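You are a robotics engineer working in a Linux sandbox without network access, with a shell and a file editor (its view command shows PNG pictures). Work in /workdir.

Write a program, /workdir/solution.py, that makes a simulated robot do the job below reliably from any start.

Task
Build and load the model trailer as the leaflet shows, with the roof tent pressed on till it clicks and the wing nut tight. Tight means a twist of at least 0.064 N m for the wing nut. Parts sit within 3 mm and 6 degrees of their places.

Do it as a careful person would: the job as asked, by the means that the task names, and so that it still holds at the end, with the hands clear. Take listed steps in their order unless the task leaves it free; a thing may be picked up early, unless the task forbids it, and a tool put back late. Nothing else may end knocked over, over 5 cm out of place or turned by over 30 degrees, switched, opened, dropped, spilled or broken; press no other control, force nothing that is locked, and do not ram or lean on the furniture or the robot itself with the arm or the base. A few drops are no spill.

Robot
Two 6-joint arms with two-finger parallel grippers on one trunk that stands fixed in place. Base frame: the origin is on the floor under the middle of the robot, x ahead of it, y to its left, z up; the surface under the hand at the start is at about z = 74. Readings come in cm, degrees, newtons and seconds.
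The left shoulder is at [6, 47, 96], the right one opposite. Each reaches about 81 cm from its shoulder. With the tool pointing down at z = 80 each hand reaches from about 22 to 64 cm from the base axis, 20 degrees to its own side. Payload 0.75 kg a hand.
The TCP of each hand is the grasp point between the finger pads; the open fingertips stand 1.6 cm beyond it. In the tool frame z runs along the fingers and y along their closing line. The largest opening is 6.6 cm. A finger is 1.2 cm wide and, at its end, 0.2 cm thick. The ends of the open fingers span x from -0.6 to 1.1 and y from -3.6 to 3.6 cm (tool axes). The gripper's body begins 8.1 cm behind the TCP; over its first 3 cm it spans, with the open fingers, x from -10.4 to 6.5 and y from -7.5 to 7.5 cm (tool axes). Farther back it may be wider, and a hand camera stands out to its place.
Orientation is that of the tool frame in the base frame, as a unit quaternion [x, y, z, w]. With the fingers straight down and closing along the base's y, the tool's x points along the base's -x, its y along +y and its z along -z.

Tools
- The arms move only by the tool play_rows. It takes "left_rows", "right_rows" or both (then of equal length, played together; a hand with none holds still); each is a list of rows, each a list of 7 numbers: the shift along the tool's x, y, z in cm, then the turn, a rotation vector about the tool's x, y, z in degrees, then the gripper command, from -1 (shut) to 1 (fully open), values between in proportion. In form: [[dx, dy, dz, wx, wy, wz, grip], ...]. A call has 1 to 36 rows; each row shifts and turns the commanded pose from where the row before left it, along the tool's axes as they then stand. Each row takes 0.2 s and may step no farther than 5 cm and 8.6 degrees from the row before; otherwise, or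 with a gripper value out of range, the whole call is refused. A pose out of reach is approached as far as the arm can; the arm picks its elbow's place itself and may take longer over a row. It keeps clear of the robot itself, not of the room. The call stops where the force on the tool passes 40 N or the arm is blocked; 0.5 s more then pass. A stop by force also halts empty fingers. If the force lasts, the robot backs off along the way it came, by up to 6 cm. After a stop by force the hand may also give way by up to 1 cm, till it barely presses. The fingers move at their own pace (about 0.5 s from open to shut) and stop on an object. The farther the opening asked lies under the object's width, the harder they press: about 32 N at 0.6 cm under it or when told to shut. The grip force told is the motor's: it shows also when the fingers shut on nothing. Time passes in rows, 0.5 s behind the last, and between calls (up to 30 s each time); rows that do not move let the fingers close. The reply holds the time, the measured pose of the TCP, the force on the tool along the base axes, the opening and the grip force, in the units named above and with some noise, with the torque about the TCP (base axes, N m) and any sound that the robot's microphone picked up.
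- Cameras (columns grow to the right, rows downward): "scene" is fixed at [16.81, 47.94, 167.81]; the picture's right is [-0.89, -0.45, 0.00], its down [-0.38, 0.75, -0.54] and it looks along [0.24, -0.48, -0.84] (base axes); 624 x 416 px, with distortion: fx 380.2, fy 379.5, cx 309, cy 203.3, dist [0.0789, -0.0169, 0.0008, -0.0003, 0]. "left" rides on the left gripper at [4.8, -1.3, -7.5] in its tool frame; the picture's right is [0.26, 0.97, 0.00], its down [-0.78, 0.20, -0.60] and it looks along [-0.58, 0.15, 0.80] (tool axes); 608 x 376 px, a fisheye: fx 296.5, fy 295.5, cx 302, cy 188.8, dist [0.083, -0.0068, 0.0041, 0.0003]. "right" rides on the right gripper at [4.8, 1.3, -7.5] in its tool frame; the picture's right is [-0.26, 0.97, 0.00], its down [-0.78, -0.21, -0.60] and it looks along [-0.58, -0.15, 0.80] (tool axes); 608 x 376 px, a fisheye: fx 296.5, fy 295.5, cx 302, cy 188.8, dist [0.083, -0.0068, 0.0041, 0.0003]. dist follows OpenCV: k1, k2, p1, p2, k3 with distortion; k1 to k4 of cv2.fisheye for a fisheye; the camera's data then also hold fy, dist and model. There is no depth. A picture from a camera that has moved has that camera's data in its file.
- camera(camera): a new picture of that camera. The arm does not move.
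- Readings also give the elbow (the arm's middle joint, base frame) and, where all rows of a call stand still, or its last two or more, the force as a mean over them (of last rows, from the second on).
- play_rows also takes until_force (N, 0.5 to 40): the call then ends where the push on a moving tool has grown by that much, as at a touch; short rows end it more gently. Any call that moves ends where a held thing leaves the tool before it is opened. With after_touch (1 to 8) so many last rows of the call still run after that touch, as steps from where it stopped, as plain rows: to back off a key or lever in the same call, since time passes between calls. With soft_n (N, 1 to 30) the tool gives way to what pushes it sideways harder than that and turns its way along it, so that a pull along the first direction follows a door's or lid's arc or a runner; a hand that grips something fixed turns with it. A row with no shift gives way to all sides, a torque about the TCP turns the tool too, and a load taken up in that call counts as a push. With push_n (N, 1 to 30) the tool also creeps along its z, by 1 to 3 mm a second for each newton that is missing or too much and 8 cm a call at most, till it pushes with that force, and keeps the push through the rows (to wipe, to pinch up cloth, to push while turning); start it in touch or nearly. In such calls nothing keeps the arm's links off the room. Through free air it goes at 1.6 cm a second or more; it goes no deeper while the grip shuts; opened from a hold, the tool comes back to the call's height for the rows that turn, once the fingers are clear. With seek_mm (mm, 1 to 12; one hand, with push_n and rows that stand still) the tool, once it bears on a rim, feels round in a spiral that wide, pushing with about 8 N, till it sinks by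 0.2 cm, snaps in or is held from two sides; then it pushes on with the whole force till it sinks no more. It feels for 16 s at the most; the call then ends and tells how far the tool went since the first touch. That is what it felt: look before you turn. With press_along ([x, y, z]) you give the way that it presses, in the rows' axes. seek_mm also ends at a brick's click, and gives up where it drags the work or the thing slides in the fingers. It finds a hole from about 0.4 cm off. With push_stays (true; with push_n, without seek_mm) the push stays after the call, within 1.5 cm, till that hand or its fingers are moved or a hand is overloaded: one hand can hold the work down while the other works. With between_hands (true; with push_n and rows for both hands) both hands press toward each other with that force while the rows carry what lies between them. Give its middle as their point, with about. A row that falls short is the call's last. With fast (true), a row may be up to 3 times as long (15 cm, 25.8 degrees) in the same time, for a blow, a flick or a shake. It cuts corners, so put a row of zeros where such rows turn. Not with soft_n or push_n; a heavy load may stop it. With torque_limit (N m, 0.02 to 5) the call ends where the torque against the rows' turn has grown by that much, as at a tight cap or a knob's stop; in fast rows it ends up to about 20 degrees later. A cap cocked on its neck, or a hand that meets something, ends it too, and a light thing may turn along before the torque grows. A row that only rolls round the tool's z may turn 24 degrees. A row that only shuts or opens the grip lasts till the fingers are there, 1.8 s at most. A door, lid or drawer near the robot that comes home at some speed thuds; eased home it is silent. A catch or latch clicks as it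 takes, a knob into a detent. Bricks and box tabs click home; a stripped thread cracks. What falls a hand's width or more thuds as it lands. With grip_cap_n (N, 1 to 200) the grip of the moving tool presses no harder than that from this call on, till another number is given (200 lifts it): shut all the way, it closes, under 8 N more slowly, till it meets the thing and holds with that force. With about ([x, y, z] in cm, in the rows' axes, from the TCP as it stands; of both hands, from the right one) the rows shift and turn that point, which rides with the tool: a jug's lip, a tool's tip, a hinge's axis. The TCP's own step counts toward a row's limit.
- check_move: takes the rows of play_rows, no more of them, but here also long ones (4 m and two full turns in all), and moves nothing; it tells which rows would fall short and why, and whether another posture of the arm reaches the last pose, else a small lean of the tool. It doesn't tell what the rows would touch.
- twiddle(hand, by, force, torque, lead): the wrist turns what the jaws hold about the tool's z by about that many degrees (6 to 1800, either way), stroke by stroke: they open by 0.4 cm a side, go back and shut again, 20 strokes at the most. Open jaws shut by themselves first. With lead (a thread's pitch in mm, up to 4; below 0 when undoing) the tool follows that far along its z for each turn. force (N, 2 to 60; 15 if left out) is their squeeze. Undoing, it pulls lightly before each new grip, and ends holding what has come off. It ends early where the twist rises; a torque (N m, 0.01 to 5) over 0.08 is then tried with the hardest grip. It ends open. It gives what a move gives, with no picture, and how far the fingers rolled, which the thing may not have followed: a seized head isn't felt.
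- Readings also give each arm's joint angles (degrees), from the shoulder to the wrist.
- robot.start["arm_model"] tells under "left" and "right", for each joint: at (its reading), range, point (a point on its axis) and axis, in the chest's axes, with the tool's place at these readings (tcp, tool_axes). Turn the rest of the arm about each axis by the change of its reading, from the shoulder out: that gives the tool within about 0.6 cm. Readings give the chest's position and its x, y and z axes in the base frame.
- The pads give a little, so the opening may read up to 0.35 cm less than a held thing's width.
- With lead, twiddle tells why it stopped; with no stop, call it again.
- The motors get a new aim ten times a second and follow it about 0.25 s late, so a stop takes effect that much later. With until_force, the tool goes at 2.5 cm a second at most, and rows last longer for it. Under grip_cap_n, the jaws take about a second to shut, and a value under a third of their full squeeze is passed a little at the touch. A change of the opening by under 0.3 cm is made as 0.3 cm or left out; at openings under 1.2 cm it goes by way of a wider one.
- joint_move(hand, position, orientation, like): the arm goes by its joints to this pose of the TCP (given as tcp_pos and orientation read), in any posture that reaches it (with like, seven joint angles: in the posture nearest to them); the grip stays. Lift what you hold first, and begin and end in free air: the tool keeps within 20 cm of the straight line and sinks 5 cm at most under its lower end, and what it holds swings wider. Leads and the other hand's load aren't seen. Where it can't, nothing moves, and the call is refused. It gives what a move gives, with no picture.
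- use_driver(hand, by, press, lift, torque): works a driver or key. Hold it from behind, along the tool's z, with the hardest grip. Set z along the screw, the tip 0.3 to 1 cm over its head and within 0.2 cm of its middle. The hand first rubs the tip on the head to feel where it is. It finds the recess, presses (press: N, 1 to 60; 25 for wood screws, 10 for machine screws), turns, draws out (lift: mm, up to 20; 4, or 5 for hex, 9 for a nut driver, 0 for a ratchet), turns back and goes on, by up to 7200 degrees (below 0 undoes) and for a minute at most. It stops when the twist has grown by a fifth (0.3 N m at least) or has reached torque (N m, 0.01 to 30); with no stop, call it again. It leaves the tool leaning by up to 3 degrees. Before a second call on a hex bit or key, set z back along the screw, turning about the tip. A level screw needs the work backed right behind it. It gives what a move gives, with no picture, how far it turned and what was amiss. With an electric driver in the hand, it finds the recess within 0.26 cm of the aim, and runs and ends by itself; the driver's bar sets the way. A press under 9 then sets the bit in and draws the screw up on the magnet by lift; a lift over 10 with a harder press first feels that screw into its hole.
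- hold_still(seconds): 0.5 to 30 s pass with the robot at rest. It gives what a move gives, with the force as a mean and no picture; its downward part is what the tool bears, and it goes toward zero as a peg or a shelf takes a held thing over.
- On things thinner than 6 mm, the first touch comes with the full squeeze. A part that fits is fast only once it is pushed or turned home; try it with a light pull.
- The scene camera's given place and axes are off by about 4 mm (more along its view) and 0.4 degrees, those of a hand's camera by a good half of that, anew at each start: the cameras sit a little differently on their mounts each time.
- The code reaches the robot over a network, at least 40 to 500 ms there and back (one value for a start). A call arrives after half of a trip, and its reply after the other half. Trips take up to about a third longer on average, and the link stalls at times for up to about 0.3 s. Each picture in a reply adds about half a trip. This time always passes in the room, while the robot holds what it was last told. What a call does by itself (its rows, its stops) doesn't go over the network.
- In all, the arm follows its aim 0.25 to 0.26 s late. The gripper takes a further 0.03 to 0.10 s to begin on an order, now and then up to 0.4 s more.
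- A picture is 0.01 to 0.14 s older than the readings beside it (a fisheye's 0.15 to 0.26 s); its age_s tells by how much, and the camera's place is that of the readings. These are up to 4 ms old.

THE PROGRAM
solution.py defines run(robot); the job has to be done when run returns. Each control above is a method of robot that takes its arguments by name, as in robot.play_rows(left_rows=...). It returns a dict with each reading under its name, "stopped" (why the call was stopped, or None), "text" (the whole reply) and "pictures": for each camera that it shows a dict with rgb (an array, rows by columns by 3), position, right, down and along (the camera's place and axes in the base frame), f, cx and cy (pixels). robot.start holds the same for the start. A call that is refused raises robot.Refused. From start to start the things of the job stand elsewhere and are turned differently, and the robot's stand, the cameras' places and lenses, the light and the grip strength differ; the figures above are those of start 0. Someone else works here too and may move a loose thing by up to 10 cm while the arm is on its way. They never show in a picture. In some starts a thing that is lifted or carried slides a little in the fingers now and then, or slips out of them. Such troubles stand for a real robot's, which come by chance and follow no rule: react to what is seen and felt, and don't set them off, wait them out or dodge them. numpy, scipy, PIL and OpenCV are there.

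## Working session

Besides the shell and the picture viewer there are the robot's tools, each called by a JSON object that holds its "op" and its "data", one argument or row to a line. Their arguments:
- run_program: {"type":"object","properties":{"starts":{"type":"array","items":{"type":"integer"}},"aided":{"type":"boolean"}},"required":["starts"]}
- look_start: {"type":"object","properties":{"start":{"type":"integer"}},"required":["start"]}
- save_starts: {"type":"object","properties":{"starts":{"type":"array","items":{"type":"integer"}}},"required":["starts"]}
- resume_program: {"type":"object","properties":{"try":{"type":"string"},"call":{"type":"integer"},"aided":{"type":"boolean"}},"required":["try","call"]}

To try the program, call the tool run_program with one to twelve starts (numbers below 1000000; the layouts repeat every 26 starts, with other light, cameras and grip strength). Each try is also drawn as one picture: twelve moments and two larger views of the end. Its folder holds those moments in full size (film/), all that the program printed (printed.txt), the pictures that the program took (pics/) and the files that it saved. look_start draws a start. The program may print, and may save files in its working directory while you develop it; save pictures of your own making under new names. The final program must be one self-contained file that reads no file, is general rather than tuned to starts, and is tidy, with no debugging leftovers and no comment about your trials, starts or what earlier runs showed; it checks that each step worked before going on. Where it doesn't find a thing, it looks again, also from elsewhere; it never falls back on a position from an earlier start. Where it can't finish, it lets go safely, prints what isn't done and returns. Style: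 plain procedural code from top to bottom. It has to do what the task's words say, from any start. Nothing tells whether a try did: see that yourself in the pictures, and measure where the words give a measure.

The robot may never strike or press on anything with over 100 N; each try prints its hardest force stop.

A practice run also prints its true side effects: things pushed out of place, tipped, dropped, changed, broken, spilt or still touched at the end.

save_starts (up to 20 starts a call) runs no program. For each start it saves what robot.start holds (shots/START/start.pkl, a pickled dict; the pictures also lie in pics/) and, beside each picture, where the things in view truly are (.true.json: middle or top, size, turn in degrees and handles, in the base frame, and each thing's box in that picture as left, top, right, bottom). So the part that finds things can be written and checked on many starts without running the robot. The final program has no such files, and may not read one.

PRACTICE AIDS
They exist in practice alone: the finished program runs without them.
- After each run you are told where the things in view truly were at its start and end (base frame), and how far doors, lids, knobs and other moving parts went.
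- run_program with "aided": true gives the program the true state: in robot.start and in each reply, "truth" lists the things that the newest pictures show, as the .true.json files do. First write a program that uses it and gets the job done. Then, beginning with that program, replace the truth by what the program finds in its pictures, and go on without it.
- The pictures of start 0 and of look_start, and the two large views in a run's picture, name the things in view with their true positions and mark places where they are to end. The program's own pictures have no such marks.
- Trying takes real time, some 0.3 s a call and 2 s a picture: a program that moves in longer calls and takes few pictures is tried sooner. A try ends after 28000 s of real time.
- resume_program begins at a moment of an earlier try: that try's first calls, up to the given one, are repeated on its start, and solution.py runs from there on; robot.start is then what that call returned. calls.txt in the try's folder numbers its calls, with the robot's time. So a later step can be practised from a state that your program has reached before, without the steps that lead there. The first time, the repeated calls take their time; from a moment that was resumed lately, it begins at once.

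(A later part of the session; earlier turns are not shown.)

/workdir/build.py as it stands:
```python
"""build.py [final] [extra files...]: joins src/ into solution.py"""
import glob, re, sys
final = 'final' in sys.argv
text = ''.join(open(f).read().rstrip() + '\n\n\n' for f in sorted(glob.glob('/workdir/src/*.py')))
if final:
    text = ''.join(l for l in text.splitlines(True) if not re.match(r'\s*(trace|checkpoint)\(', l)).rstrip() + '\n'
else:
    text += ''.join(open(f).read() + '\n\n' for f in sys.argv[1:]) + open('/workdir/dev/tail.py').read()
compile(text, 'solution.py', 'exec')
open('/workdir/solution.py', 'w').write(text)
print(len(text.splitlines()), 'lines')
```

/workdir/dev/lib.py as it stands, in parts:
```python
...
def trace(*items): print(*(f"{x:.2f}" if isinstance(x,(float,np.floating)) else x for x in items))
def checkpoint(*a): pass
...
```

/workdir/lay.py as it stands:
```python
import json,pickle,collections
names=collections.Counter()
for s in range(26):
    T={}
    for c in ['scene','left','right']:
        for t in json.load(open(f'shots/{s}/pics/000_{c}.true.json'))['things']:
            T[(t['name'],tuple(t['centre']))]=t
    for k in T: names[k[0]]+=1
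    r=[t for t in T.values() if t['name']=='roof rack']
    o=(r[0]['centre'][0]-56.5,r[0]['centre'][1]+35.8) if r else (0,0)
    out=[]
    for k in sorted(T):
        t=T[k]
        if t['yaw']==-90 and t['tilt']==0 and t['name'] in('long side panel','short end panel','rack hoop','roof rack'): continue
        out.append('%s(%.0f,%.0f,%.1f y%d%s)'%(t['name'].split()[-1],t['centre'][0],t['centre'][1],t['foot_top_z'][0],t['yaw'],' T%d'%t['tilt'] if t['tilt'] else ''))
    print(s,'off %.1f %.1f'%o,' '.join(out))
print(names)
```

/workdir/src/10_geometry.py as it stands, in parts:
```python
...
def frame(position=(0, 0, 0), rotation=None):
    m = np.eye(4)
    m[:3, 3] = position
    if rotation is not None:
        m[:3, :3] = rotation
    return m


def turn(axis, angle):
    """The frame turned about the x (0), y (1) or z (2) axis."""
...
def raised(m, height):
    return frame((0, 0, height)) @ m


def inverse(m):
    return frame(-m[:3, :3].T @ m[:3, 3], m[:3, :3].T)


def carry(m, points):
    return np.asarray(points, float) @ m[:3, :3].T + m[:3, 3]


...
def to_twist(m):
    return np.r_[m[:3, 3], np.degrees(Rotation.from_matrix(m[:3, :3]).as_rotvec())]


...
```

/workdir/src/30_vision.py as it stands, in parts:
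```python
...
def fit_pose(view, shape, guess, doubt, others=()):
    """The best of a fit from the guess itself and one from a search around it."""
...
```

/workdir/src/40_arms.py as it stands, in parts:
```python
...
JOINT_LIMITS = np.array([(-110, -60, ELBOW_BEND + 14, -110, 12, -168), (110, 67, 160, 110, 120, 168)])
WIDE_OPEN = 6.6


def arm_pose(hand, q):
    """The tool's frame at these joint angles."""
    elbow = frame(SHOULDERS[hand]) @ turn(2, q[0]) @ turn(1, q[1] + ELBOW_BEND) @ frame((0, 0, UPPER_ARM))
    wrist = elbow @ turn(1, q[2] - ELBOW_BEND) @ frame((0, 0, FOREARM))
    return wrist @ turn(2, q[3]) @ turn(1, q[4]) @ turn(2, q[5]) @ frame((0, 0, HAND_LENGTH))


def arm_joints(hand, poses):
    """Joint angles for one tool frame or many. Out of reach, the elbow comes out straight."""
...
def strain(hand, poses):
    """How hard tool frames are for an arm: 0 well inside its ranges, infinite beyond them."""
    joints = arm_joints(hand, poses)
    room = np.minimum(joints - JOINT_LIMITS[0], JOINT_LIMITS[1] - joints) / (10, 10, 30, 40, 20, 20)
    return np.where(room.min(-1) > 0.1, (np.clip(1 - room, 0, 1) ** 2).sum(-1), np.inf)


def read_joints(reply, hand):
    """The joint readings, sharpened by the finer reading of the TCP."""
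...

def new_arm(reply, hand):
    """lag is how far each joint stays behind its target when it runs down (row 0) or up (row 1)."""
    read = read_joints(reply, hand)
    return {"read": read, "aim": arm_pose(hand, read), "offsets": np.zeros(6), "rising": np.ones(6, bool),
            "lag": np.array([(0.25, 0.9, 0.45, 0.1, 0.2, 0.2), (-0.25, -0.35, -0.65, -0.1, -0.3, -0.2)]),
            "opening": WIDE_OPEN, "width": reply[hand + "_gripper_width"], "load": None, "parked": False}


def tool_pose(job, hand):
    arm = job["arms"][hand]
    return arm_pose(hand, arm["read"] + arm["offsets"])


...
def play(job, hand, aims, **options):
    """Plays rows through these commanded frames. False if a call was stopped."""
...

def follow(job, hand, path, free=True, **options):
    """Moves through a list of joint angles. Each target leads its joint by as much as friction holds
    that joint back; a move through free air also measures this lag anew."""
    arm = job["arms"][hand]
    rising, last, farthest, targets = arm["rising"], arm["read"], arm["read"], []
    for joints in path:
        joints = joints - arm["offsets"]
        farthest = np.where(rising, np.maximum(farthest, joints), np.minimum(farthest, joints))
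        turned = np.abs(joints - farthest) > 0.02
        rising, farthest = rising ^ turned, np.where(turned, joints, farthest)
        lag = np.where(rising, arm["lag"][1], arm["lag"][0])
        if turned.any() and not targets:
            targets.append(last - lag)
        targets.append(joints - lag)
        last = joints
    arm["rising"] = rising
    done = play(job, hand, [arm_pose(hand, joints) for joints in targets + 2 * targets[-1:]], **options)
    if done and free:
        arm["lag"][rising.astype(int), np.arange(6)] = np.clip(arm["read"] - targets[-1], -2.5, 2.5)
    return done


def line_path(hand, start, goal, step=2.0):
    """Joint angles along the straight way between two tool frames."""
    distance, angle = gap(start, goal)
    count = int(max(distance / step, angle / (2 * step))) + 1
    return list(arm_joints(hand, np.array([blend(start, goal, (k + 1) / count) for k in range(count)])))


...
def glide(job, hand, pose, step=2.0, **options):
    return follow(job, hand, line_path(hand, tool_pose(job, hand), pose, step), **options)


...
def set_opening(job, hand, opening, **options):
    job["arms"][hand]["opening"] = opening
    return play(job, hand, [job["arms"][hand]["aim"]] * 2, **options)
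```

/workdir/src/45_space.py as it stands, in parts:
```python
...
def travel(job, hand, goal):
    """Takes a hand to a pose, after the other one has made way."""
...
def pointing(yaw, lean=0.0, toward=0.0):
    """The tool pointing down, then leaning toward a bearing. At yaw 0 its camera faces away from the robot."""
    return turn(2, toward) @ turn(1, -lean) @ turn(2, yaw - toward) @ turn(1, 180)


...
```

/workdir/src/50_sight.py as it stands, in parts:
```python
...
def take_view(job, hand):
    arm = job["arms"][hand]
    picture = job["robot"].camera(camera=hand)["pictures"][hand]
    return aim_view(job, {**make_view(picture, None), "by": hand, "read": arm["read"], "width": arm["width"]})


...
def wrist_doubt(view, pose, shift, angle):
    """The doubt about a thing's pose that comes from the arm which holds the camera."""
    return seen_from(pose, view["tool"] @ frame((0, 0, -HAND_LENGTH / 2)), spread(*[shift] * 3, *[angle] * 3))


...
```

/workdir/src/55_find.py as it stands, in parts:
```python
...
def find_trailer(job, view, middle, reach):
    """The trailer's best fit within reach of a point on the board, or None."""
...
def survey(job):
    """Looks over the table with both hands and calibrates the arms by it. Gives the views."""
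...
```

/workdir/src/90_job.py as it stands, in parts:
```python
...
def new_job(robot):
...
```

```bash
cd /workdir; python3 - <<'E'
s=open('src/40_arms.py').read()
a=s.index('def new_arm');b=s.index('def tool_pose')
s=s[:a]+'''def new_arm(reply, hand):
    """sense is the way that each joint last ran; bias is where it rests from its target, friction aside."""
    read = read_joints(reply, hand)
    return {"read": read, "aim": arm_pose(hand, read), "offsets": np.zeros(6), "sense": np.ones(6),
            "bias": np.array([0, 0.4, 0, 0, 0, 0]), "opening": WIDE_OPEN, "width": reply[hand + "_gripper_width"],
            "load": None, "parked": False}


'''+s[b:]
a=s.index('def follow');b=s.index('def line_path')
s=s[:a]+'''def follow(job, hand, path, free=True, **options):
    """Moves through a list of joint angles. Each target leads its joint by as much as friction holds
    that joint back; a move through free air also measures the joints' bias anew."""
    arm = job["arms"][hand]
    at, target, moved, targets = arm["read"], arm_joints(hand, arm["aim"]), np.zeros(6, bool), []
    for joints in path:
        step = joints - arm["offsets"] - at
        going = (np.abs(step) > LEAST_STEP) | (moved & (step * arm["sense"] > 0))
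        turned = going & (step * arm["sense"] < 0)
        arm["sense"] = np.where(turned, -arm["sense"], arm["sense"])
        lead = arm["sense"] * FRICTION_LAG - arm["bias"]
        if turned.any() and not targets:
            targets.append(np.where(turned, at + lead, target))
        at, moved = np.where(going, at + step, at), moved | going
        target = np.where(going, at + lead, target)
        targets.append(target)
    done = play(job, hand, [arm_pose(hand, joints) for joints in targets + targets[-1:]], **options)
    if done and free:
        arm["bias"] = arm["bias"] + moved * 0.65 * np.clip(arm["read"] - at, -1.5, 1.5)
    return done


'''+s[b:]
s=s.replace('WIDE_OPEN = 6.6\n','FRICTION_LAG = np.array([0.09, 0.7, 0.27, 0.1, 0.17, 0.1])\nLEAST_STEP = np.array([0.04, 0.12, 0.1, 0.1, 0.1, 0.15])\nWIDE_OPEN = 6.6\n')
open('src/40_arms.py','w').write(s)
E
cat > dev/x_survey.py <<'E'
def run(robot):
    job = new_job(robot)
    views = survey(job)
    checkpoint({**job, "views": [{k: v for k, v in view.items() if k in ("by", "read", "width")} for view in views]}, "survey")
    trailer = job["trailer"]
    hand = "right"
    def err(pose): return to_twist(frame(-pose[:3, 3]) @ tool_pose(job, hand) @ inverse(frame((0, 0, 0), pose[:3, :3])))
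    def grasp():
        poses = np.array([trailer["pose"] @ frame((0, -2.65, 0.15)) @ pointing(0, lean, 0) @ frame((-0.0, 0, -1.66)) for lean in range(0, 45, 3)])
        return poses[np.argmin(strain(hand, poses) + np.arange(len(poses)) * 0.05)]
    job["arms"][hand]["opening"] = 2.8
    for height in (5, 2):
        pose = raised(grasp(), height)
        travel(job, hand, pose) if height == 5 else glide(job, hand, pose, 1)
        trace("arrived", err(pose))
        view = take_view(job, hand)
        fit = fit_pose(view, trailer["shape"], trailer["pose"], wrist_doubt(view, trailer["pose"], 0.15, 0.25))
        trace("close fit", fit["match"], fit["count"], to_twist(inverse(trailer["pose"]) @ fit["pose"]))
        trailer["pose"] = fit["pose"]
    pose = grasp()
    glide(job, hand, raised(pose, 0.8), 0.5)
    glide(job, hand, pose, 0.4); trace("down", err(pose), job["reply"]["right_wrist_force"])
    set_opening(job, hand, 0); trace("shut", err(pose), job["reply"]["right_wrist_force"], job["arms"][hand]["width"])
    pivot = frame(carry(trailer["pose"], (0, -2.65, 0)))
    shift = frame((-6, 1.5, 0)) @ pivot @ turn(2, -35) @ inverse(pivot)
    goal = shift @ pose
    glide(job, hand, goal, 0.7, free=False); trace("dragged", err(goal), job["reply"]["right_wrist_force"], job["arms"][hand]["width"])
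    set_opening(job, hand, 2.6)
    glide(job, hand, raised(tool_pose(job, hand), 2))
    job["arms"][hand]["opening"] = 6.6
    glide(job, hand, raised(tool_pose(job, hand), 6))
    view = take_view(job, hand)
    fit = find_trailer(job, view, shift @ trailer["pose"], 0)
    trace("after", fit and (fit["match"], to_twist(inverse(shift @ trailer["pose"]) @ fit["pose"])))
E
python3 build.py dev/x_survey.py; python3 lay.py | cut -c1-260
```

```text
1137 lines
0 off 0.0 0.0 box(57,23,74.9 y-90) can(49,24,74.9 y-90) can(49,31,74.9 y-90) bottle(35,16,74.9 y-174) mudguard(31,33,74.0 y-7 T6) mudguard(48,37,74.0 y-179) chest(57,15,74.9 y-90) tank(67,27,74.0 y-46) wheel(40,18,74.9 y-90)
1 off 0.0 5.0 box(57,28,74.9 y-90) can(26,26,74.0 y-123 T90) can(44,42,74.0 y-22) bottle(49,23,74.9 y-90) mudguard(32,40,74.0 y-52 T6) mudguard(42,33,74.9 y-90) chest(57,20,74.9 y-90) tank(65,28,74.0 y38 T10) wheel(40,23,74.9 y-90)
2 off 0.0 5.0 box(57,28,74.9 y-90) can(32,42,74.0 y117) can(49,29,74.9 y-90) bottle(30,23,74.9 y99) mudguard(32,33,74.0 y-2 T6) mudguard(42,33,74.9 y-90) chest(57,20,74.9 y-90) tank(66,32,74.0 y-159) wheel(40,23,74.9 y-90)
3 off 0.0 0.0 box(57,23,74.9 y-90) can(38,37,74.0 y-167) can(47,31,74.9 y26) bottle(35,16,74.9 y175) mudguard(35,26,74.9 y-90) mudguard(42,28,74.9 y-90) chest(57,15,74.9 y-90) tank(66,23,74.0 y57 T8) wheel(40,18,74.9 y-90)
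4 off 0.0 5.0 box(67,32,74.0 y1) can(42,36,74.9 y97) can(45,41,74.0 y-171) bottle(49,23,74.9 y-90) mudguard(32,42,74.0 y-1) mudguard(32,32,74.9 y93) chest(57,20,74.9 y-90) tank(57,35,74.9 y-90) wheel(40,23,74.9 y-90)
5 off 10.0 5.0 box(67,28,74.9 y-90) can(40,34,74.9 y-157) can(58,39,74.9 y-54) bottle(59,23,74.9 y-90) mudguard(44,33,74.9 y-90) mudguard(52,33,74.9 y-90) chest(67,20,74.9 y-90) tank(74,34,74.0 y-88 T14) wheel(50,23,74.9 y-90)
6 off 10.0 5.0 box(67,28,74.9 y-90) can(36,38,74.0 y68 T90) can(60,37,74.9 y34) bottle(52,42,74.0 y73) mudguard(44,33,74.9 y-90) mudguard(52,33,74.9 y-90) chest(67,20,74.9 y-90) tank(74,35,74.0 y-104 T12) wheel(50,23,74.9 y-90)
7 off 0.0 -5.0 box(57,18,74.9 y-90) can(33,21,74.9 y114) can(49,31,74.0 y146) bottle(34,12,74.9 y-11) mudguard(32,32,74.0 y-7) mudguard(42,30,74.0 y81 T6) chest(57,10,74.9 y-90) tank(65,21,74.0 y52 T9) wheel(40,13,74.9 y-90)
8 off 0.0 5.0 box(65,25,74.0 y10 T16) can(47,41,74.0 y-77 T21) can(49,29,74.9 y-90) bottle(34,42,74.0 y90) mudguard(30,27,74.0 y-49 T6) mudguard(42,33,74.9 y-90) chest(57,20,74.9 y-90) tank(64,34,74.0 y-13 T15) wheel(40,23,74.9 y-90)
9 off 0.0 5.0 box(57,28,74.9 y-90) can(33,23,74.9 y-106) can(42,36,74.9 y-14) bottle(49,23,74.9 y-90) mudguard(34,33,74.9 y-90) mudguard(35,41,74.0 y5) chest(57,20,74.9 y-90) tank(65,34,74.0 y-74 T10) wheel(40,23,74.9 y-90)
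10 off 0.0 5.0 box(67,26,74.0 y135) can(28,42,74.0 y41 T90) can(50,38,74.9 y-15) bottle(49,23,74.9 y-90) mudguard(31,30,74.0 y23 T6) mudguard(43,40,74.0 y60 T6) chest(57,20,74.9 y-90) tank(57,35,74.9 y-90) wheel(40,23,74.9 y-90)
11 off 0.0 -5.0 box(65,17,74.0 y-135 T9) can(38,27,74.9 y78) can(49,19,74.9 y-90) bottle(27,24,73.7 y92 T90) mudguard(31,31,74.0 y120 T6) mudguard(42,23,74.9 y-90) chest(57,10,74.9 y-90) tank(66,26,74.0 y97) wheel(40,13,74.9 y-90)
12 off 0.0 5.0 box(67,30,74.0 y173) can(26,36,74.0 y125 T90) can(36,23,74.9 y95) bottle(49,23,74.9 y-90) mudguard(32,30,74.0 y179 T6) mudguard(35,41,74.0 y81 T6) chest(57,20,74.9 y-90) tank(57,35,74.9 y-90) wheel(40,23,74.9 y-90)
13 off 0.0 5.0 box(67,28,74.0 y-151) can(49,29,74.9 y-90) can(49,36,74.9 y-90) bottle(45,41,74.0 y-83) mudguard(29,36,74.0 y-79 T6) mudguard(40,42,74.0 y82 T6) chest(57,20,74.9 y-90) tank(57,35,74.9 y-90) wheel(40,23,74.9 y-90)
14 off 0.0 0.0 box(65,26,74.0 y123 T10) can(30,36,74.0 y89 T18) can(49,37,74.0 y178) bottle(49,18,74.9 y-90) mudguard(34,28,74.9 y-90) mudguard(42,28,74.9 y-90) chest(57,15,74.9 y-90) tank(57,30,74.9 y-90) wheel(40,18,74.9 y-90)
15 off 10.0 5.0 box(67,28,74.9 y-90) can(45,25,74.9 y80) can(59,42,74.0 y127) bottle(59,23,74.9 y-90) mudguard(44,34,74.9 y-81) mudguard(52,33,74.9 y-90) chest(67,20,74.9 y-90) tank(75,34,74.0 y-9 T15) wheel(50,23,74.9 y-90)
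16 off 5.0 0.0 box(69,30,74.0 y-119 T13) can(54,24,74.9 y-90) can(54,31,74.9 y-90) bottle(54,18,74.9 y-90) mudguard(40,28,74.9 y-90) mudguard(48,36,74.0 y-51 T6) chest(62,15,74.9 y-90) tank(71,21,74.0 y-179) wheel(33,27,73.8 y21 T13)
17 off 0.0 5.0 box(57,28,74.9 y-90) can(41,36,74.9 y-180) can(49,29,74.9 y-90) bottle(49,37,74.9 y173) mudguard(28,37,74.0 y-96 T21) mudguard(47,42,74.0 y-175) chest(57,20,74.9 y-90) tank(57,35,74.9 y-90) wheel(40,23,74.9 y-90)
18 off 5.0 -5.0 box(72,21,74.0 y151) can(52,29,74.9 y42) can(54,19,74.9 y-90) bottle(46,32,74.0 y-44) mudguard(37,22,74.0 y156 T6) mudguard(46,23,74.9 y-90) chest(62,10,74.9 y-90) tank(62,25,74.9 y-90) wheel(46,13,74.9 y-90)
19 off 0.0 -5.0 box(67,20,74.0 y134) can(40,31,74.0 y-174) can(42,26,74.9 y83) bottle(49,13,74.9 y-90) mudguard(34,28,74.0 y96 T6) mudguard(49,31,74.0 y71 T6) chest(57,10,74.9 y-90) tank(57,25,74.9 y-90) wheel(40,13,74.9 y-90)
20 off 5.0 5.0 box(69,22,74.0 y-173 T16) can(51,36,74.9 y118) can(54,29,74.9 y-90) bottle(54,23,74.9 y-90) mudguard(37,39,74.0 y-142 T6) mudguard(46,33,74.9 y-90) chest(62,20,74.9 y-90) tank(70,35,74.0 y-87 T11) wheel(46,23,74.9 y-90)
21 off 0.0 5.0 box(65,25,74.0 y86 T11) can(40,42,74.0 y-32) can(48,43,74.0 y-141 T90) bottle(35,28,74.9 y146) mudguard(32,39,74.0 y147 T6) mudguard(42,33,74.9 y-90) chest(64,16,74.0 y-6 T19) tank(57,35,74.9 y-90) wheel(40,23,74.9 y-90)
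22 off 0.0 5.0 box(67,26,74.0 y-7) can(31,41,74.0 y67 T22) can(49,29,74.9 y-90) bottle(49,23,74.9 y-90) mudguard(28,27,74.0 y99 T6) mudguard(46,40,74.0 y-23 T6) chest(57,20,74.9 y-90) tank(57,35,74.9 y-90) wheel(40,23,74.9 y-90)
23 off 5.0 -5.0 box(70,16,74.0 y72 T10) can(52,29,74.9 y-49) can(54,19,74.9 y-90) bottle(47,32,74.0 y84) mudguard(38,28,74.0 y-70 T6) mudguard(46,23,74.9 y-90) chest(62,10,74.9 y-90) tank(69,25,74.0 y138 T11) wheel(46,13,74.9 y-90)
24 off 0.0 5.0 box(57,28,74.9 y-90) can(49,29,74.9 y-90) can(49,36,74.9 y-90) bottle(49,23,74.9 y-90) mudguard(34,40,74.0 y20 T6) mudguard(46,42,74.0 y12) chest(57,20,74.9 y-90) tank(67,33,74.0 y123) wheel(31,25,74.9 y-175)
25 off 0.0 5.0 box(66,28,74.0 y-88) can(35,42,74.0 y-94) can(49,36,74.9 y172) bottle(26,30,73.6 y102 T90) mudguard(34,33,74.9 y-90) mudguard(42,33,74.9 y-90) chest(57,20,74.9 y-90) tank(57,35,74.9 y-90) wheel(40,23,74.9 y-90)
Counter({'model fuel can': 52, 'model mudguard': 52, 'long side panel': 52, 'short end panel': 52, 'rack hoop': 52, 'model water tank': 26, 'model cool box': 26, 'model tool chest': 26, 'model gas bottle': 26, 'roof rack': 26, 'trailer spare wheel': 26})
```

{"op": "run_program", "data": {
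  "starts": [1,6,8,10,11,14,15,16,17,21,23,25]
}}

```text
start 1: the program ran to its end; ended at 118 s after 43 calls; force stops 0; side effects: none; picture: runs/011_start1/film.png
truly, at the start (base frame, cm): model water tank middle [64.6, 27.6, 76.5], turned 38.0 degrees; model cool box middle [57.0, 27.7, 76.6], turned -90.0 degrees; model tool chest middle [57.0, 20.4, 76.4], turned -90.0 degrees; model gas bottle middle [49.0, 23.2, 77.1], turned -90.0 degrees; model fuel can middle [43.6, 42.0, 76.2], turned -22.0 degrees; model mudguard middle [41.5, 32.7, 76.0], turned -90.0 degrees; long side panel middle [33.5, 9.2, 77.0], turned -90.0 degrees; short end panel middle [38.0, -29.3, 77.0], turned -90.0 degrees; rack hoop middle [47.8, -27.3, 79.8], turned -90.0 degrees; model fuel can middle [26.1, 26.3, 74.8], turned -123.0 degrees; model mudguard middle [32.4, 40.0, 75.6], turned -52.0 degrees; long side panel middle [33.5, -11.8, 77.0], turned -90.0 degrees; short end panel middle [33.0, -29.3, 77.0], turned -90.0 degrees; rack hoop middle [43.0, -27.3, 79.8], turned -90.0 degrees; roof rack middle [56.5, -30.8, 77.6], turned -90.0 degrees; trailer spare wheel middle [40.5, 22.7, 76.1], turned -90.0 degrees
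truly, at the end (base frame, cm): model water tank middle [64.6, 27.6, 76.5], turned 38.0 degrees; model cool box middle [57.0, 27.7, 76.6], turned -90.0 degrees; model tool chest middle [57.0, 20.4, 76.4], turned -90.0 degrees; model gas bottle middle [49.0, 23.2, 77.1], turned -90.0 degrees; model fuel can middle [43.6, 42.0, 76.2], turned -22.0 degrees; model mudguard middle [41.5, 32.7, 76.0], turned -90.0 degrees; long side panel middle [33.5, 9.2, 77.0], turned -90.0 degrees; short end panel middle [38.0, -29.3, 77.0], turned -90.0 degrees; rack hoop middle [47.8, -27.3, 79.8], turned -90.0 degrees; model fuel can middle [26.1, 26.3, 74.8], turned -123.0 degrees; model mudguard middle [32.4, 40.0, 75.6], turned -52.0 degrees; long side panel middle [33.5, -11.8, 77.0], turned -90.0 degrees; short end panel middle [33.0, -29.3, 77.0], turned -90.0 degrees; rack hoop middle [43.0, -27.3, 79.8], turned -90.0 degrees; roof rack middle [56.5, -30.8, 77.6], turned -90.0 degrees; trailer spare wheel middle [40.5, 22.7, 76.1], turned -90.0 degrees
hting board 0.82 291.51 0.93 [ 0.08 -0.01  0.01 -0.07 -0.24  0.  ]
[30]   sighting trailer 0.85 79.88 0.35 [-0.03  0.01 -0.    0.04  0.08 -0.03]
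[30]   sighting board 0.69 299.99 1.63 [-0.05 -0.03  0.04  0.06  0.38 -0.04]
[30]   sighting trailer 0.00 0.00 0.00 [0. 0. 0. 0. 0. 0.]
[30]   sighting board 0.52 84.16 1.58 [ 0.26  0.05  0.04  0.07  0.15 -0.29]
[30]   sighting trailer 0.82 504.32 1.28 [-0.08  0.03 -0.03  0.16  0.28  0.1 ]
[30]   sighting board 0.48 126.09 1.63 [-0.12 -0.07 -0.14 -0.08 -0.13  0.15]
[30]   sighting trailer 0.69 665.07 1.63 [ 0.02  0.06  0.03 -0.26  0.21  0.03]
[30]   sighting board 0.79 155.32 1.23 [ 0.03 -0.13 -0.1   0.05  0.05  0.1 ]
[30]   sighting trailer 0.69 726.47 1.11 [ 0.07 -0.03  0.07 -0.24 -0.16 -0.01]
[30]   sighting board 0.60 178.82 0.63 [ 0.07  0.    0.06  0.01 -0.08 -0.06]
[30]   sighting trailer 0.71 487.15 1.10 [-0.04 -0.08  0.04 -0.12 -0.07 -0.27]
[30]   sighting board 0.92 116.44 0.91 [-0.02 -0.08  0.11 -0.21 -0.   -0.06]
[30]   sighting trailer 0.64 78.10 1.51 [-0.09 -0.06 -0.2   0.24 -0.08 -0.14]
[30]   sighting board 0.94 66.00 0.89 [-0.15  0.04 -0.04  0.04  0.12  0.06]
[30]   sighting trailer 0.00 0.00 0.00 [0. 0. 0. 0. 0. 0.]
[30]   sighting board 0.89 40.00 0.94 [-0.11 -0.03  0.02 -0.03  0.11  0.13]
[30]   sighting trailer 0.00 0.00 0.00 [0. 0. 0. 0. 0. 0.]
[30]   sighting board 0.90 72.00 1.51 [-0.13 -0.03 -0.15 -0.09  0.07 -0.09]
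[30]   sighting trailer 0.00 0.00 0.00 [0. 0. 0. 0. 0. 0.]
[30]   sighting board 0.89 47.00 1.11 [ 0.09 -0.11  0.06 -0.1  -0.13 -0.17]
[30]   sighting trailer 0.64 61.90 1.95 [ 0.07 -0.12 -0.05  0.29 -0.24 -0.24]
[30]   sighting board 0.69 214.43 0.81 [ 0.02  0.09 -0.04  0.03 -0.13  0.01]
[30] calibrated 21 [-0.02 -0.01  0.43  2.03  0.2  -1.23] [-0.11  0.   -0.24  1.76 -0.86  1.38] [46.08 -1.33 74.7   0.    0.    0.35] [ 4.53 -5.49  6.24  0.    0.   -0.08]
[30] CHECKPOINT survey time 83.60 real 124.71
[32] arrived [-0.21  0.02 -0.53 -0.65  0.82  0.22]
[33] close fit 0.78 648.53 [-0.09 -0.05  0.07  0.2   0.27  0.09]
[34] arrived [ 0.19  0.12  0.06  0.01 -0.14 -0.1 ]
[35] close fit 0.75 537.48 [ 0.02 -0.02  0.   -0.03 -0.02 -0.01]
[37] down [ 0.06  0.01  0.05  0.   -0.02 -0.02] [1.6, 1.0, 3.0]
[38] shut [ 0.13 -0.17  0.   -0.24  0.06 -0.05] [-4.3, -3.1, 3.4] 1.75
[39] dragged [ 0.71 -0.64 -0.05 -0.6  -0.55  1.8 ] [8.5, 7.0, -1.9] 1.75
[43] after (np.float64(0.7136036655680105), array([ 0.69,  0.23, -0.04,  0.05,  0.16,  3.55]))
ended 05:25:16 calls 43 real 170 in robot 134 cpu 22

start 6: the program ran to its end; ended at 116 s after 43 calls; force stops 0; side effects: none; picture: runs/011_start6/film.png
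truly, at the start (base frame, cm): model water tank middle [74.1, 35.2, 76.6], turned -104.0 degrees; model cool box middle [67.0, 27.7, 76.6], turned -90.0 degrees; model tool chest middle [67.0, 20.4, 76.4], turned -90.0 degrees; model gas bottle middle [52.0, 42.0, 76.2], turned 73.0 degrees; model fuel can middle [59.8, 36.6, 77.1], turned 34.0 degrees; model mudguard middle [51.5, 32.7, 76.0], turned -90.0 degrees; long side panel middle [43.5, 9.2, 77.0], turned -90.0 degrees; short end panel middle [48.0, -29.3, 77.0], turned -90.0 degrees; rack hoop middle [57.8, -27.3, 79.8], turned -90.0 degrees; model fuel can middle [35.6, 38.3, 74.8], turned 68.0 degrees; model mudguard middle [44.5, 32.7, 76.0], turned -90.0 degrees; long side panel middle [43.5, -11.8, 77.0], turned -90.0 degrees; short end panel middle [43.0, -29.3, 77.0], turned -90.0 degrees; rack hoop middle [53.0, -27.3, 79.8], turned -90.0 degrees; roof rack middle [66.5, -30.8, 77.6], turned -90.0 degrees; trailer spare wheel middle [50.5, 22.7, 76.1], turned -90.0 degrees
truly, at the end (base frame, cm): model water tank middle [74.1, 35.2, 76.6], turned -104.0 degrees; model cool box middle [67.0, 27.7, 76.6], turned -90.0 degrees; model tool chest middle [67.0, 20.4, 76.4], turned -90.0 degrees; model gas bottle middle [52.0, 42.0, 76.2], turned 73.0 degrees; model fuel can middle [59.8, 36.6, 77.1], turned 34.0 degrees; model mudguard middle [51.5, 32.7, 76.0], turned -90.0 degrees; long side panel middle [43.5, 9.2, 77.0], turned -90.0 degrees; short end panel middle [48.0, -29.3, 77.0], turned -90.0 degrees; rack hoop middle [57.8, -27.3, 79.8], turned -90.0 degrees; model fuel can middle [35.6, 38.3, 74.8], turned 68.0 degrees; model mudguard middle [44.5, 32.7, 76.0], turned -90.0 degrees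; long side panel middle [43.5, -11.8, 77.0], turned -90.0 degrees; short end panel middle [43.0, -29.3, 77.0], turned -90.0 degrees; rack hoop middle [53.0, -27.3, 79.8], turned -90.0 degrees; roof rack middle [66.5, -30.8, 77.6], turned -90.0 degrees; trailer spare wheel middle [50.5, 22.7, 76.1], turned -90.0 degrees
-0.24  0.08]
[30]   sighting trailer 0.80 85.96 1.01 [-0.03 -0.19 -0.03 -0.07  0.09 -0.07]
[30]   sighting board 0.68 286.11 2.71 [-0.12 -0.18 -0.02  0.07  0.58  0.09]
[30]   sighting trailer 0.00 0.00 0.00 [0. 0. 0. 0. 0. 0.]
[30]   sighting board 0.61 97.17 1.38 [ 0.06  0.07  0.15  0.1  -0.33  0.13]
[30]   sighting trailer 0.80 487.01 2.25 [-0.08  0.09 -0.04  0.41  0.43  0.04]
[30]   sighting board 0.49 125.63 1.73 [-0.21  0.02 -0.13  0.19  0.07  0.1 ]
[30]   sighting trailer 0.71 693.08 1.74 [-0.07  0.1  -0.04 -0.23  0.18 -0.15]
[30]   sighting board 0.80 147.97 0.90 [-0.13 -0.04 -0.08  0.05  0.11 -0.03]
[30]   sighting trailer 0.71 748.98 1.29 [ 0.11  0.    0.12 -0.27 -0.15  0.01]
[30]   sighting board 0.59 178.92 0.85 [ 0.04  0.    0.1   0.02 -0.08 -0.08]
[30]   sighting trailer 0.69 479.73 1.07 [-0.11 -0.04 -0.03 -0.09  0.09 -0.25]
[30]   sighting board 0.86 111.49 1.22 [-0.2  -0.05  0.04 -0.2   0.13 -0.13]
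[30]   sighting trailer 0.69 55.03 0.67 [-0.1   0.02 -0.1   0.11  0.01 -0.08]
[30]   sighting board 0.79 56.18 1.43 [-0.27  0.13 -0.1   0.14  0.2  -0.01]
[30]   sighting trailer 0.00 0.00 0.00 [0. 0. 0. 0. 0. 0.]
[30]   sighting board 0.78 38.22 1.17 [-0.22 -0.07 -0.01 -0.06  0.15 -0.02]
[30]   sighting trailer 0.00 0.00 0.00 [0. 0. 0. 0. 0. 0.]
[30]   sighting board 0.90 72.05 0.97 [ 0.07  0.03 -0.12 -0.02 -0.05  0.05]
[30]   sighting trailer 0.00 0.00 0.00 [0. 0. 0. 0. 0. 0.]
[30]   sighting board 0.98 51.00 1.07 [ 0.14  0.04  0.    0.02 -0.13 -0.12]
[30]   sighting trailer 0.61 59.60 2.24 [ 0.14 -0.08 -0.07  0.34 -0.29 -0.26]
[30]   sighting board 0.67 207.74 0.98 [ 0.02  0.11 -0.03  0.04 -0.08 -0.16]
[30] calibrated 17 [-1.77  0.63 -0.18  5.12  0.02  0.37] [ 1.39  0.35  0.15 -4.   -0.39  1.02] [55.86 -1.74 74.5   0.    0.   -0.1 ] [ 4.47 -5.51  6.24  0.    0.   -0.1 ]
[30] CHECKPOINT survey time 81.80 real 116.82
[32] arrived [-0.08 -0.02 -0.62 -0.22  0.41 -0.03]
[33] close fit 0.79 565.79 [-0.1  -0.04 -0.05  0.5   0.61  0.17]
[34] arrived [-0.09  0.1  -0.11 -0.25  0.04 -0.17]
[35] close fit 0.76 499.76 [ 0.02 -0.02  0.03 -0.01 -0.06 -0.09]
[37] down [ 0.04  0.04  0.36 -0.3  -0.11  0.26] [-10.0, -7.4, 6.2]
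[38] shut [ 0.15 -0.07  0.36 -0.24 -0.21  0.03] [-4.5, -3.3, 8.8] 1.73
[39] NOTE play_rows ['stopped in row 18 (right hand): the held thing left the tool; the commanded pose is now the measured one']
[39] dragged [ 3.19 -1.55  0.36 -0.06 -0.88 11.61] [-3.5, -3.8, 0.0] 0.00
[43] after None
ended 05:25:05 calls 43 real 159 in robot 124 cpu 23

start 8: the program ran to its end; ended at 106 s after 43 calls; force stops 0; side effects: none; picture: runs/011_start8/film.png
truly, at the start (base frame, cm): model water tank middle [63.8, 34.4, 76.6], turned -13.0 degrees; model cool box middle [64.6, 24.6, 76.2], turned 10.0 degrees; model tool chest middle [57.0, 20.4, 76.4], turned -90.0 degrees; model gas bottle middle [33.5, 41.9, 76.2], turned 90.0 degrees; model fuel can middle [46.7, 40.9, 76.7], turned -77.0 degrees; model mudguard middle [41.5, 32.7, 76.0], turned -90.0 degrees; long side panel middle [33.5, 9.2, 77.0], turned -90.0 degrees; short end panel middle [38.0, -29.3, 77.0], turned -90.0 degrees; rack hoop middle [47.8, -27.3, 79.8], turned -90.0 degrees; model fuel can middle [49.0, 28.9, 77.1], turned -90.0 degrees; model mudguard middle [29.8, 27.1, 75.6], turned -49.0 degrees; long side panel middle [33.5, -11.8, 77.0], turned -90.0 degrees; short end panel middle [33.0, -29.3, 77.0], turned -90.0 degrees; rack hoop middle [43.0, -27.3, 79.8], turned -90.0 degrees; roof rack middle [56.5, -30.8, 77.6], turned -90.0 degrees; trailer spare wheel middle [40.5, 22.7, 76.1], turned -90.0 degrees
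truly, at the end (base frame, cm): model water tank middle [63.8, 34.4, 76.6], turned -13.0 degrees; model cool box middle [64.7, 24.6, 76.2], turned 10.0 degrees; model tool chest middle [57.0, 20.4, 76.4], turned -90.0 degrees; model gas bottle middle [33.5, 41.9, 76.2], turned 90.0 degrees; model fuel can middle [46.7, 40.9, 76.7], turned -77.0 degrees; model mudguard middle [41.5, 32.7, 76.0], turned -90.0 degrees; long side panel middle [33.5, 9.2, 77.0], turned -90.0 degrees; short end panel middle [38.0, -29.3, 77.0], turned -90.0 degrees; rack hoop middle [47.8, -27.3, 79.8], turned -90.0 degrees; model fuel can middle [49.0, 28.9, 77.1], turned -90.0 degrees; model mudguard middle [29.8, 27.1, 75.6], turned -49.0 degrees; long side panel middle [33.5, -11.8, 77.0], turned -90.0 degrees; short end panel middle [33.0, -29.3, 77.0], turned -90.0 degrees; rack hoop middle [43.0, -27.3, 79.8], turned -90.0 degrees; roof rack middle [56.5, -30.8, 77.6], turned -90.0 degrees; trailer spare wheel middle [40.5, 22.7, 76.1], turned -90.0 degrees
 sighting board 0.79 274.31 1.10 [ 0.09  0.03  0.03 -0.09 -0.26 -0.02]
[30]   sighting trailer 0.85 82.02 0.44 [-0.02  0.01  0.02  0.04  0.07 -0.08]
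[30]   sighting board 0.74 313.09 1.95 [-0.07  0.03  0.12  0.16  0.44 -0.06]
[30]   sighting trailer 0.00 0.00 0.00 [0. 0. 0. 0. 0. 0.]
[30]   sighting board 0.49 80.06 0.98 [ 0.11  0.14  0.1   0.08 -0.03 -0.11]
[30]   sighting trailer 0.83 504.65 1.18 [-0.04  0.12  0.01  0.18  0.22  0.06]
[30]   sighting board 0.45 116.40 1.57 [-0.05  0.01 -0.07  0.05 -0.27  0.1 ]
[30]   sighting trailer 0.64 633.95 1.39 [ 0.06  0.01  0.05 -0.17  0.22 -0.  ]
[30]   sighting board 0.74 171.54 1.52 [ 0.09  0.01 -0.01  0.14  0.22  0.11]
[30]   sighting trailer 0.67 707.53 1.12 [ 0.07  0.05 -0.03 -0.02 -0.25  0.03]
[30]   sighting board 0.56 169.29 1.49 [ 0.07  0.07 -0.04  0.08 -0.36 -0.02]
[30]   sighting trailer 0.63 439.71 0.87 [-0.04 -0.07  0.02 -0.16  0.08 -0.14]
[30]   sighting board 0.89 115.40 0.98 [-0.06 -0.01  0.09 -0.21  0.05  0.02]
[30]   sighting trailer 0.63 88.91 1.51 [-0.14 -0.08 -0.2   0.17 -0.05 -0.09]
[30]   sighting board 0.86 60.00 1.13 [-0.19  0.12 -0.07  0.12  0.13  0.02]
[30]   sighting trailer 0.00 0.00 0.00 [0. 0. 0. 0. 0. 0.]
[30]   sighting board 0.73 33.39 0.94 [-0.16  0.02  0.    0.01  0.12  0.07]
[30]   sighting trailer 0.00 0.00 0.00 [0. 0. 0. 0. 0. 0.]
[30]   sighting board 0.87 69.50 0.85 [ 0.02 -0.07 -0.01 -0.09  0.01  0.14]
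[30]   sighting trailer 0.00 0.00 0.00 [0. 0. 0. 0. 0. 0.]
[30]   sighting board 0.85 45.00 0.50 [ 0.06 -0.05  0.04 -0.06 -0.07 -0.04]
[30]   sighting trailer 0.62 60.87 2.21 [ 0.06 -0.16 -0.08  0.33 -0.24 -0.26]
[30]   sighting board 0.66 203.45 0.77 [-0.01  0.1  -0.    0.03 -0.11  0.03]
[30] calibrated 19 [ 0.05  0.1   0.1  -0.49 -0.63 -0.19] [ 0.16  0.01  0.08 -1.41  0.47 -2.05] [46.03 -2.06 74.68  0.    0.   -0.26] [ 4.52 -5.44  6.24  0.    0.   -0.05]
[30] CHECKPOINT survey time 76.30 real 134.41
[32] arrived [-0.28 -0.03 -0.31 -0.83  0.49 -0.23]
[33] close fit 0.78 638.16 [-0.11 -0.04  0.04  0.29  0.36  0.09]
[34] arrived [ 0.01  0.17 -0.11 -0.21  0.12  0.  ]
[35] close fit 0.74 494.66 [ 0.02 -0.01  0.01 -0.05 -0.08 -0.06]
[37] down [-0.08  0.03 -0.07  0.13 -0.1  -0.01] [-4.6, -2.9, 0.0]
[38] shut [ 0.02 -0.21 -0.07 -0.15  0.2  -0.27] [-2.6, -1.4, 4.0] 1.73
[39] dragged [ 0.73 -0.55 -0.07 -0.58 -0.24  1.53] [9.2, 6.4, -2.7] 1.73
[43] after (np.float64(0.7178102560623688), array([0.9 , 0.31, 0.02, 0.05, 0.07, 2.43]))
ended 05:24:29 calls 43 real 173 in robot 127 cpu 23

start 10: the program ran to its end; ended at 112 s after 43 calls; force stops 0; side effects: none; picture: runs/011_start10/film.png
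truly, at the start (base frame, cm): model water tank middle [57.0, 35.2, 76.8], turned -90.0 degrees; model cool box middle [66.6, 25.5, 75.7], turned 135.0 degrees; model tool chest middle [57.0, 20.4, 76.4], turned -90.0 degrees; model gas bottle middle [49.0, 23.2, 77.1], turned -90.0 degrees; model fuel can middle [49.9, 38.4, 77.1], turned -15.0 degrees; model mudguard middle [43.2, 39.9, 75.6], turned 60.0 degrees; long side panel middle [33.5, 9.2, 77.0], turned -90.0 degrees; short end panel middle [38.0, -29.3, 77.0], turned -90.0 degrees; rack hoop middle [47.8, -27.3, 79.8], turned -90.0 degrees; model fuel can middle [28.5, 42.0, 74.8], turned 41.0 degrees; model mudguard middle [31.2, 30.2, 75.6], turned 23.0 degrees; long side panel middle [33.5, -11.8, 77.0], turned -90.0 degrees; short end panel middle [33.0, -29.3, 77.0], turned -90.0 degrees; rack hoop middle [43.0, -27.3, 79.8], turned -90.0 degrees; roof rack middle [56.5, -30.8, 77.6], turned -90.0 degrees; trailer spare wheel middle [40.5, 22.7, 76.1], turned -90.0 degrees
truly, at the end (base frame, cm): model water tank middle [57.0, 35.2, 76.8], turned -90.0 degrees; model cool box middle [66.6, 25.5, 75.7], turned 135.0 degrees; model tool chest middle [57.0, 20.4, 76.4], turned -90.0 degrees; model gas bottle middle [49.0, 23.2, 77.1], turned -90.0 degrees; model fuel can middle [49.9, 38.4, 77.1], turned -15.0 degrees; model mudguard middle [43.2, 39.9, 75.6], turned 60.0 degrees; long side panel middle [33.5, 9.2, 77.0], turned -90.0 degrees; short end panel middle [38.0, -29.3, 77.0], turned -90.0 degrees; rack hoop middle [47.8, -27.3, 79.8], turned -90.0 degrees; model fuel can middle [28.5, 42.0, 74.8], turned 41.0 degrees; model mudguard middle [31.2, 30.2, 75.6], turned 23.0 degrees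; long side panel middle [33.5, -11.8, 77.0], turned -90.0 degrees; short end panel middle [33.0, -29.3, 77.0], turned -90.0 degrees; rack hoop middle [43.0, -27.3, 79.8], turned -90.0 degrees; roof rack middle [56.5, -30.8, 77.6], turned -90.0 degrees; trailer spare wheel middle [40.5, 22.7, 76.1], turned -90.0 degrees
 board 0.81 280.42 1.12 [ 0.04 -0.01  0.07 -0.06 -0.25  0.  ]
[30]   sighting trailer 0.80 72.96 0.51 [ 0.   -0.04 -0.07 -0.02  0.06 -0.04]
[30]   sighting board 0.68 298.92 1.71 [-0.08 -0.05  0.01  0.05  0.42 -0.04]
[30]   sighting trailer 0.00 0.00 0.00 [0. 0. 0. 0. 0. 0.]
[30]   sighting board 0.51 85.55 1.78 [ 0.06  0.12  0.24  0.18 -0.33 -0.13]
[30]   sighting trailer 0.80 483.08 1.37 [-0.04  0.08  0.    0.29  0.2   0.06]
[30]   sighting board 0.47 121.60 1.54 [-0.1   0.03 -0.08  0.11 -0.18  0.07]
[30]   sighting trailer 0.74 731.07 1.08 [-0.09  0.   -0.09 -0.11  0.   -0.05]
[30]   sighting board 0.81 188.95 1.57 [-0.05 -0.11 -0.18  0.09  0.07  0.05]
[30]   sighting trailer 0.77 812.83 1.68 [ 0.04  0.11 -0.03  0.13 -0.39 -0.06]
[30]   sighting board 0.66 192.81 1.88 [ 0.07  0.19 -0.02  0.38 -0.31  0.07]
[30]   sighting trailer 0.77 531.88 1.15 [ 0.02 -0.01  0.09 -0.24 -0.15  0.07]
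[30]   sighting board 0.87 110.57 1.40 [ 0.03 -0.02  0.1  -0.18 -0.05  0.29]
[30]   sighting trailer 0.69 112.21 1.03 [-0.11 -0.11 -0.02  0.   -0.08 -0.19]
[30]   sighting board 0.97 70.00 0.57 [-0.04 -0.04  0.   -0.05  0.06  0.1 ]
[30]   sighting trailer 0.00 0.00 0.00 [0. 0. 0. 0. 0. 0.]
[30]   sighting board 0.93 43.00 0.75 [ 0.01 -0.13  0.04 -0.11  0.03  0.11]
[30]   sighting trailer 0.00 0.00 0.00 [0. 0. 0. 0. 0. 0.]
[30]   sighting board 0.85 67.00 1.32 [ 0.25 -0.19  0.08 -0.15 -0.14  0.21]
[30]   sighting trailer 0.00 0.00 0.00 [0. 0. 0. 0. 0. 0.]
[30]   sighting board 0.86 44.00 0.87 [ 0.15 -0.1   0.06 -0.1  -0.12  0.02]
[30]   sighting trailer 0.56 60.15 1.75 [ 0.12 -0.06 -0.02  0.25 -0.26 -0.19]
[30]   sighting board 0.79 238.55 1.88 [ 0.06  0.13  0.04  0.03 -0.43  0.06]
[30] calibrated 21 [-0.56 -0.12  0.16  1.68  2.03 -2.64] [ 1.06  0.03 -0.03 -2.84  1.97 -2.01] [45.31 -1.81 74.79  0.    0.   -0.01] [ 4.49 -5.5   6.24  0.    0.   -0.07]
[30] CHECKPOINT survey time 79.90 real 137.84
[32] arrived [-0.14  0.15 -0.34 -0.72  0.47 -0.12]
[33] close fit 0.75 599.04 [-0.06 -0.01  0.06  0.38  0.25  0.17]
[34] arrived [-0.07  0.11 -0.11 -0.29 -0.1   0.05]
[35] close fit 0.75 513.73 [ 0.03  0.01  0.    0.01  0.03 -0.04]
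[37] down [-0.06 -0.02 -0.06 -0.31  0.04  0.  ] [-5.7, -3.9, 2.3]
[38] shut [ 0.01 -0.15 -0.08 -0.06  0.46 -0.03] [-11.6, -9.8, 2.7] 1.73
[39] dragged [ 0.87 -0.67 -0.06  0.   -0.47  1.65] [11.0, 8.3, -0.7] 1.76
[43] after (np.float64(0.7009606594873421), array([ 1.02,  0.26,  0.02, -0.02,  0.14,  3.92]))
ended 05:24:36 calls 43 real 182 in robot 133 cpu 24

start 11: the program ran to its end; ended at 116 s after 43 calls; force stops 0; side effects: none; picture: runs/011_start11/film.png
truly, at the start (base frame, cm): model water tank middle [66.0, 25.5, 75.9], turned 97.0 degrees; model cool box middle [65.0, 17.1, 76.2], turned -135.0 degrees; model tool chest middle [57.0, 10.4, 76.4], turned -90.0 degrees; model gas bottle middle [26.9, 24.0, 75.1], turned 92.0 degrees; model fuel can middle [37.5, 27.4, 77.1], turned 78.0 degrees; model mudguard middle [41.5, 22.7, 76.0], turned -90.0 degrees; long side panel middle [33.5, -0.8, 77.0], turned -90.0 degrees; short end panel middle [38.0, -39.3, 77.0], turned -90.0 degrees; rack hoop middle [47.8, -37.3, 79.8], turned -90.0 degrees; model fuel can middle [49.0, 18.9, 77.1], turned -90.0 degrees; model mudguard middle [30.7, 30.6, 75.6], turned 120.0 degrees; long side panel middle [33.5, -21.8, 77.0], turned -90.0 degrees; short end panel middle [33.0, -39.3, 77.0], turned -90.0 degrees; rack hoop middle [43.0, -37.3, 79.8], turned -90.0 degrees; roof rack middle [56.5, -40.8, 77.6], turned -90.0 degrees; trailer spare wheel middle [40.5, 12.7, 76.1], turned -90.0 degrees
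truly, at the end (base frame, cm): model water tank middle [66.0, 25.5, 75.9], turned 97.0 degrees; model cool box middle [65.0, 17.1, 76.2], turned -135.0 degrees; model tool chest middle [57.0, 10.4, 76.4], turned -90.0 degrees; model gas bottle middle [26.9, 24.0, 75.1], turned 92.0 degrees; model fuel can middle [37.5, 27.4, 77.1], turned 78.0 degrees; model mudguard middle [41.5, 22.7, 76.0], turned -90.0 degrees; long side panel middle [33.5, -0.8, 77.0], turned -90.0 degrees; short end panel middle [38.0, -39.3, 77.0], turned -90.0 degrees; rack hoop middle [47.8, -37.3, 79.8], turned -90.0 degrees; model fuel can middle [49.0, 18.9, 77.1], turned -90.0 degrees; model mudguard middle [30.7, 30.6, 75.6], turned 120.0 degrees; long side panel middle [33.5, -21.8, 77.0], turned -90.0 degrees; short end panel middle [33.0, -39.3, 77.0], turned -90.0 degrees; rack hoop middle [43.0, -37.3, 79.8], turned -90.0 degrees; roof rack middle [56.5, -40.8, 77.6], turned -90.0 degrees; trailer spare wheel middle [40.5, 12.7, 76.1], turned -90.0 degrees
g board 0.79 285.97 1.07 [ 0.11 -0.    0.08 -0.02 -0.24 -0.07]
[30]   sighting trailer 0.83 97.10 0.58 [-0.09 -0.03  0.    0.01  0.13  0.03]
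[30]   sighting board 0.72 298.32 1.81 [-0.08 -0.08  0.02 -0.04  0.43 -0.08]
[30]   sighting trailer 0.00 0.00 0.00 [0. 0. 0. 0. 0. 0.]
[30]   sighting board 0.52 82.66 0.66 [ 0.03  0.11  0.03  0.05  0.06 -0.05]
[30]   sighting trailer 0.80 481.27 1.85 [-0.12  0.06 -0.01  0.23  0.42  0.04]
[30]   sighting board 0.49 129.44 1.49 [-0.18 -0.06 -0.09  0.06 -0.06  0.04]
[30]   sighting trailer 0.71 694.15 0.86 [ 0.03  0.05 -0.06 -0.07  0.12  0.01]
[30]   sighting board 0.76 155.16 1.38 [-0.   -0.01 -0.08  0.24  0.03  0.19]
[30]   sighting trailer 0.76 789.75 0.45 [ 0.07  0.01  0.03 -0.05 -0.08  0.03]
[30]   sighting board 0.63 187.24 0.96 [ 0.05 -0.07 -0.   -0.02 -0.23  0.  ]
[30]   sighting trailer 0.76 525.13 0.74 [ 0.04 -0.08  0.1  -0.17 -0.02 -0.02]
[30]   sighting board 0.90 114.41 1.11 [ 0.02 -0.08  0.15 -0.23 -0.03  0.04]
[30]   sighting trailer 0.70 112.05 1.13 [-0.01 -0.07 -0.16  0.11 -0.08 -0.02]
[30]   sighting board 0.96 69.00 0.84 [-0.06  0.05 -0.03  0.03  0.06  0.15]
[30]   sighting trailer 0.00 0.00 0.00 [0. 0. 0. 0. 0. 0.]
[30]   sighting board 0.93 43.00 0.74 [-0.1  -0.03  0.01 -0.04  0.1   0.08]
[30]   sighting trailer 0.00 0.00 0.00 [0. 0. 0. 0. 0. 0.]
[30]   sighting board 0.85 67.00 0.77 [-0.04 -0.08 -0.03 -0.08  0.05  0.06]
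[30]   sighting trailer 0.00 0.00 0.00 [0. 0. 0. 0. 0. 0.]
[30]   sighting board 0.81 42.00 0.43 [ 0.09 -0.05  0.02 -0.03 -0.04  0.06]
[30]   sighting trailer 0.68 62.70 1.76 [-0.02 -0.12 -0.11  0.27 -0.16 -0.28]
[30]   sighting board 0.74 224.57 0.88 [-0.07  0.07 -0.06  0.04 -0.1  -0.09]
[30] calibrated 21 [ 0.55 -0.21  0.69 -0.77  0.62  1.71] [-1.    0.07 -0.05  2.83  0.94 -2.6 ] [ 45.7  -11.63  74.63   0.     0.     0.03] [ 4.55 -5.51  6.24  0.    0.   -0.12]
[30] CHECKPOINT survey time 81.70 real 120.58
[32] arrived [-0.17 -0.01 -0.46 -0.73  0.36  0.27]
[33] close fit 0.73 590.82 [-0.09 -0.02  0.07  0.26  0.4   0.05]
[34] arrived [ 0.08  0.12 -0.04 -0.17  0.03  0.09]
[35] close fit 0.75 503.28 [-0.   -0.02 -0.01 -0.05  0.01 -0.03]
[37] down [ 0.05  0.07  0.02 -0.04 -0.08  0.05] [0.9, 1.4, 2.3]
[38] shut [ 0.09 -0.12 -0.03  0.11  0.2   0.03] [2.3, 0.4, 5.8] 1.74
[39] dragged [ 0.54 -0.49 -0.06 -0.03 -0.41  1.83] [9.5, 3.5, -2.4] 1.76
[43] after (np.float64(0.694448353695872), array([ 0.56,  0.23,  0.01, -0.03,  0.14,  3.9 ]))
ended 05:25:04 calls 43 real 164 in robot 127 cpu 24

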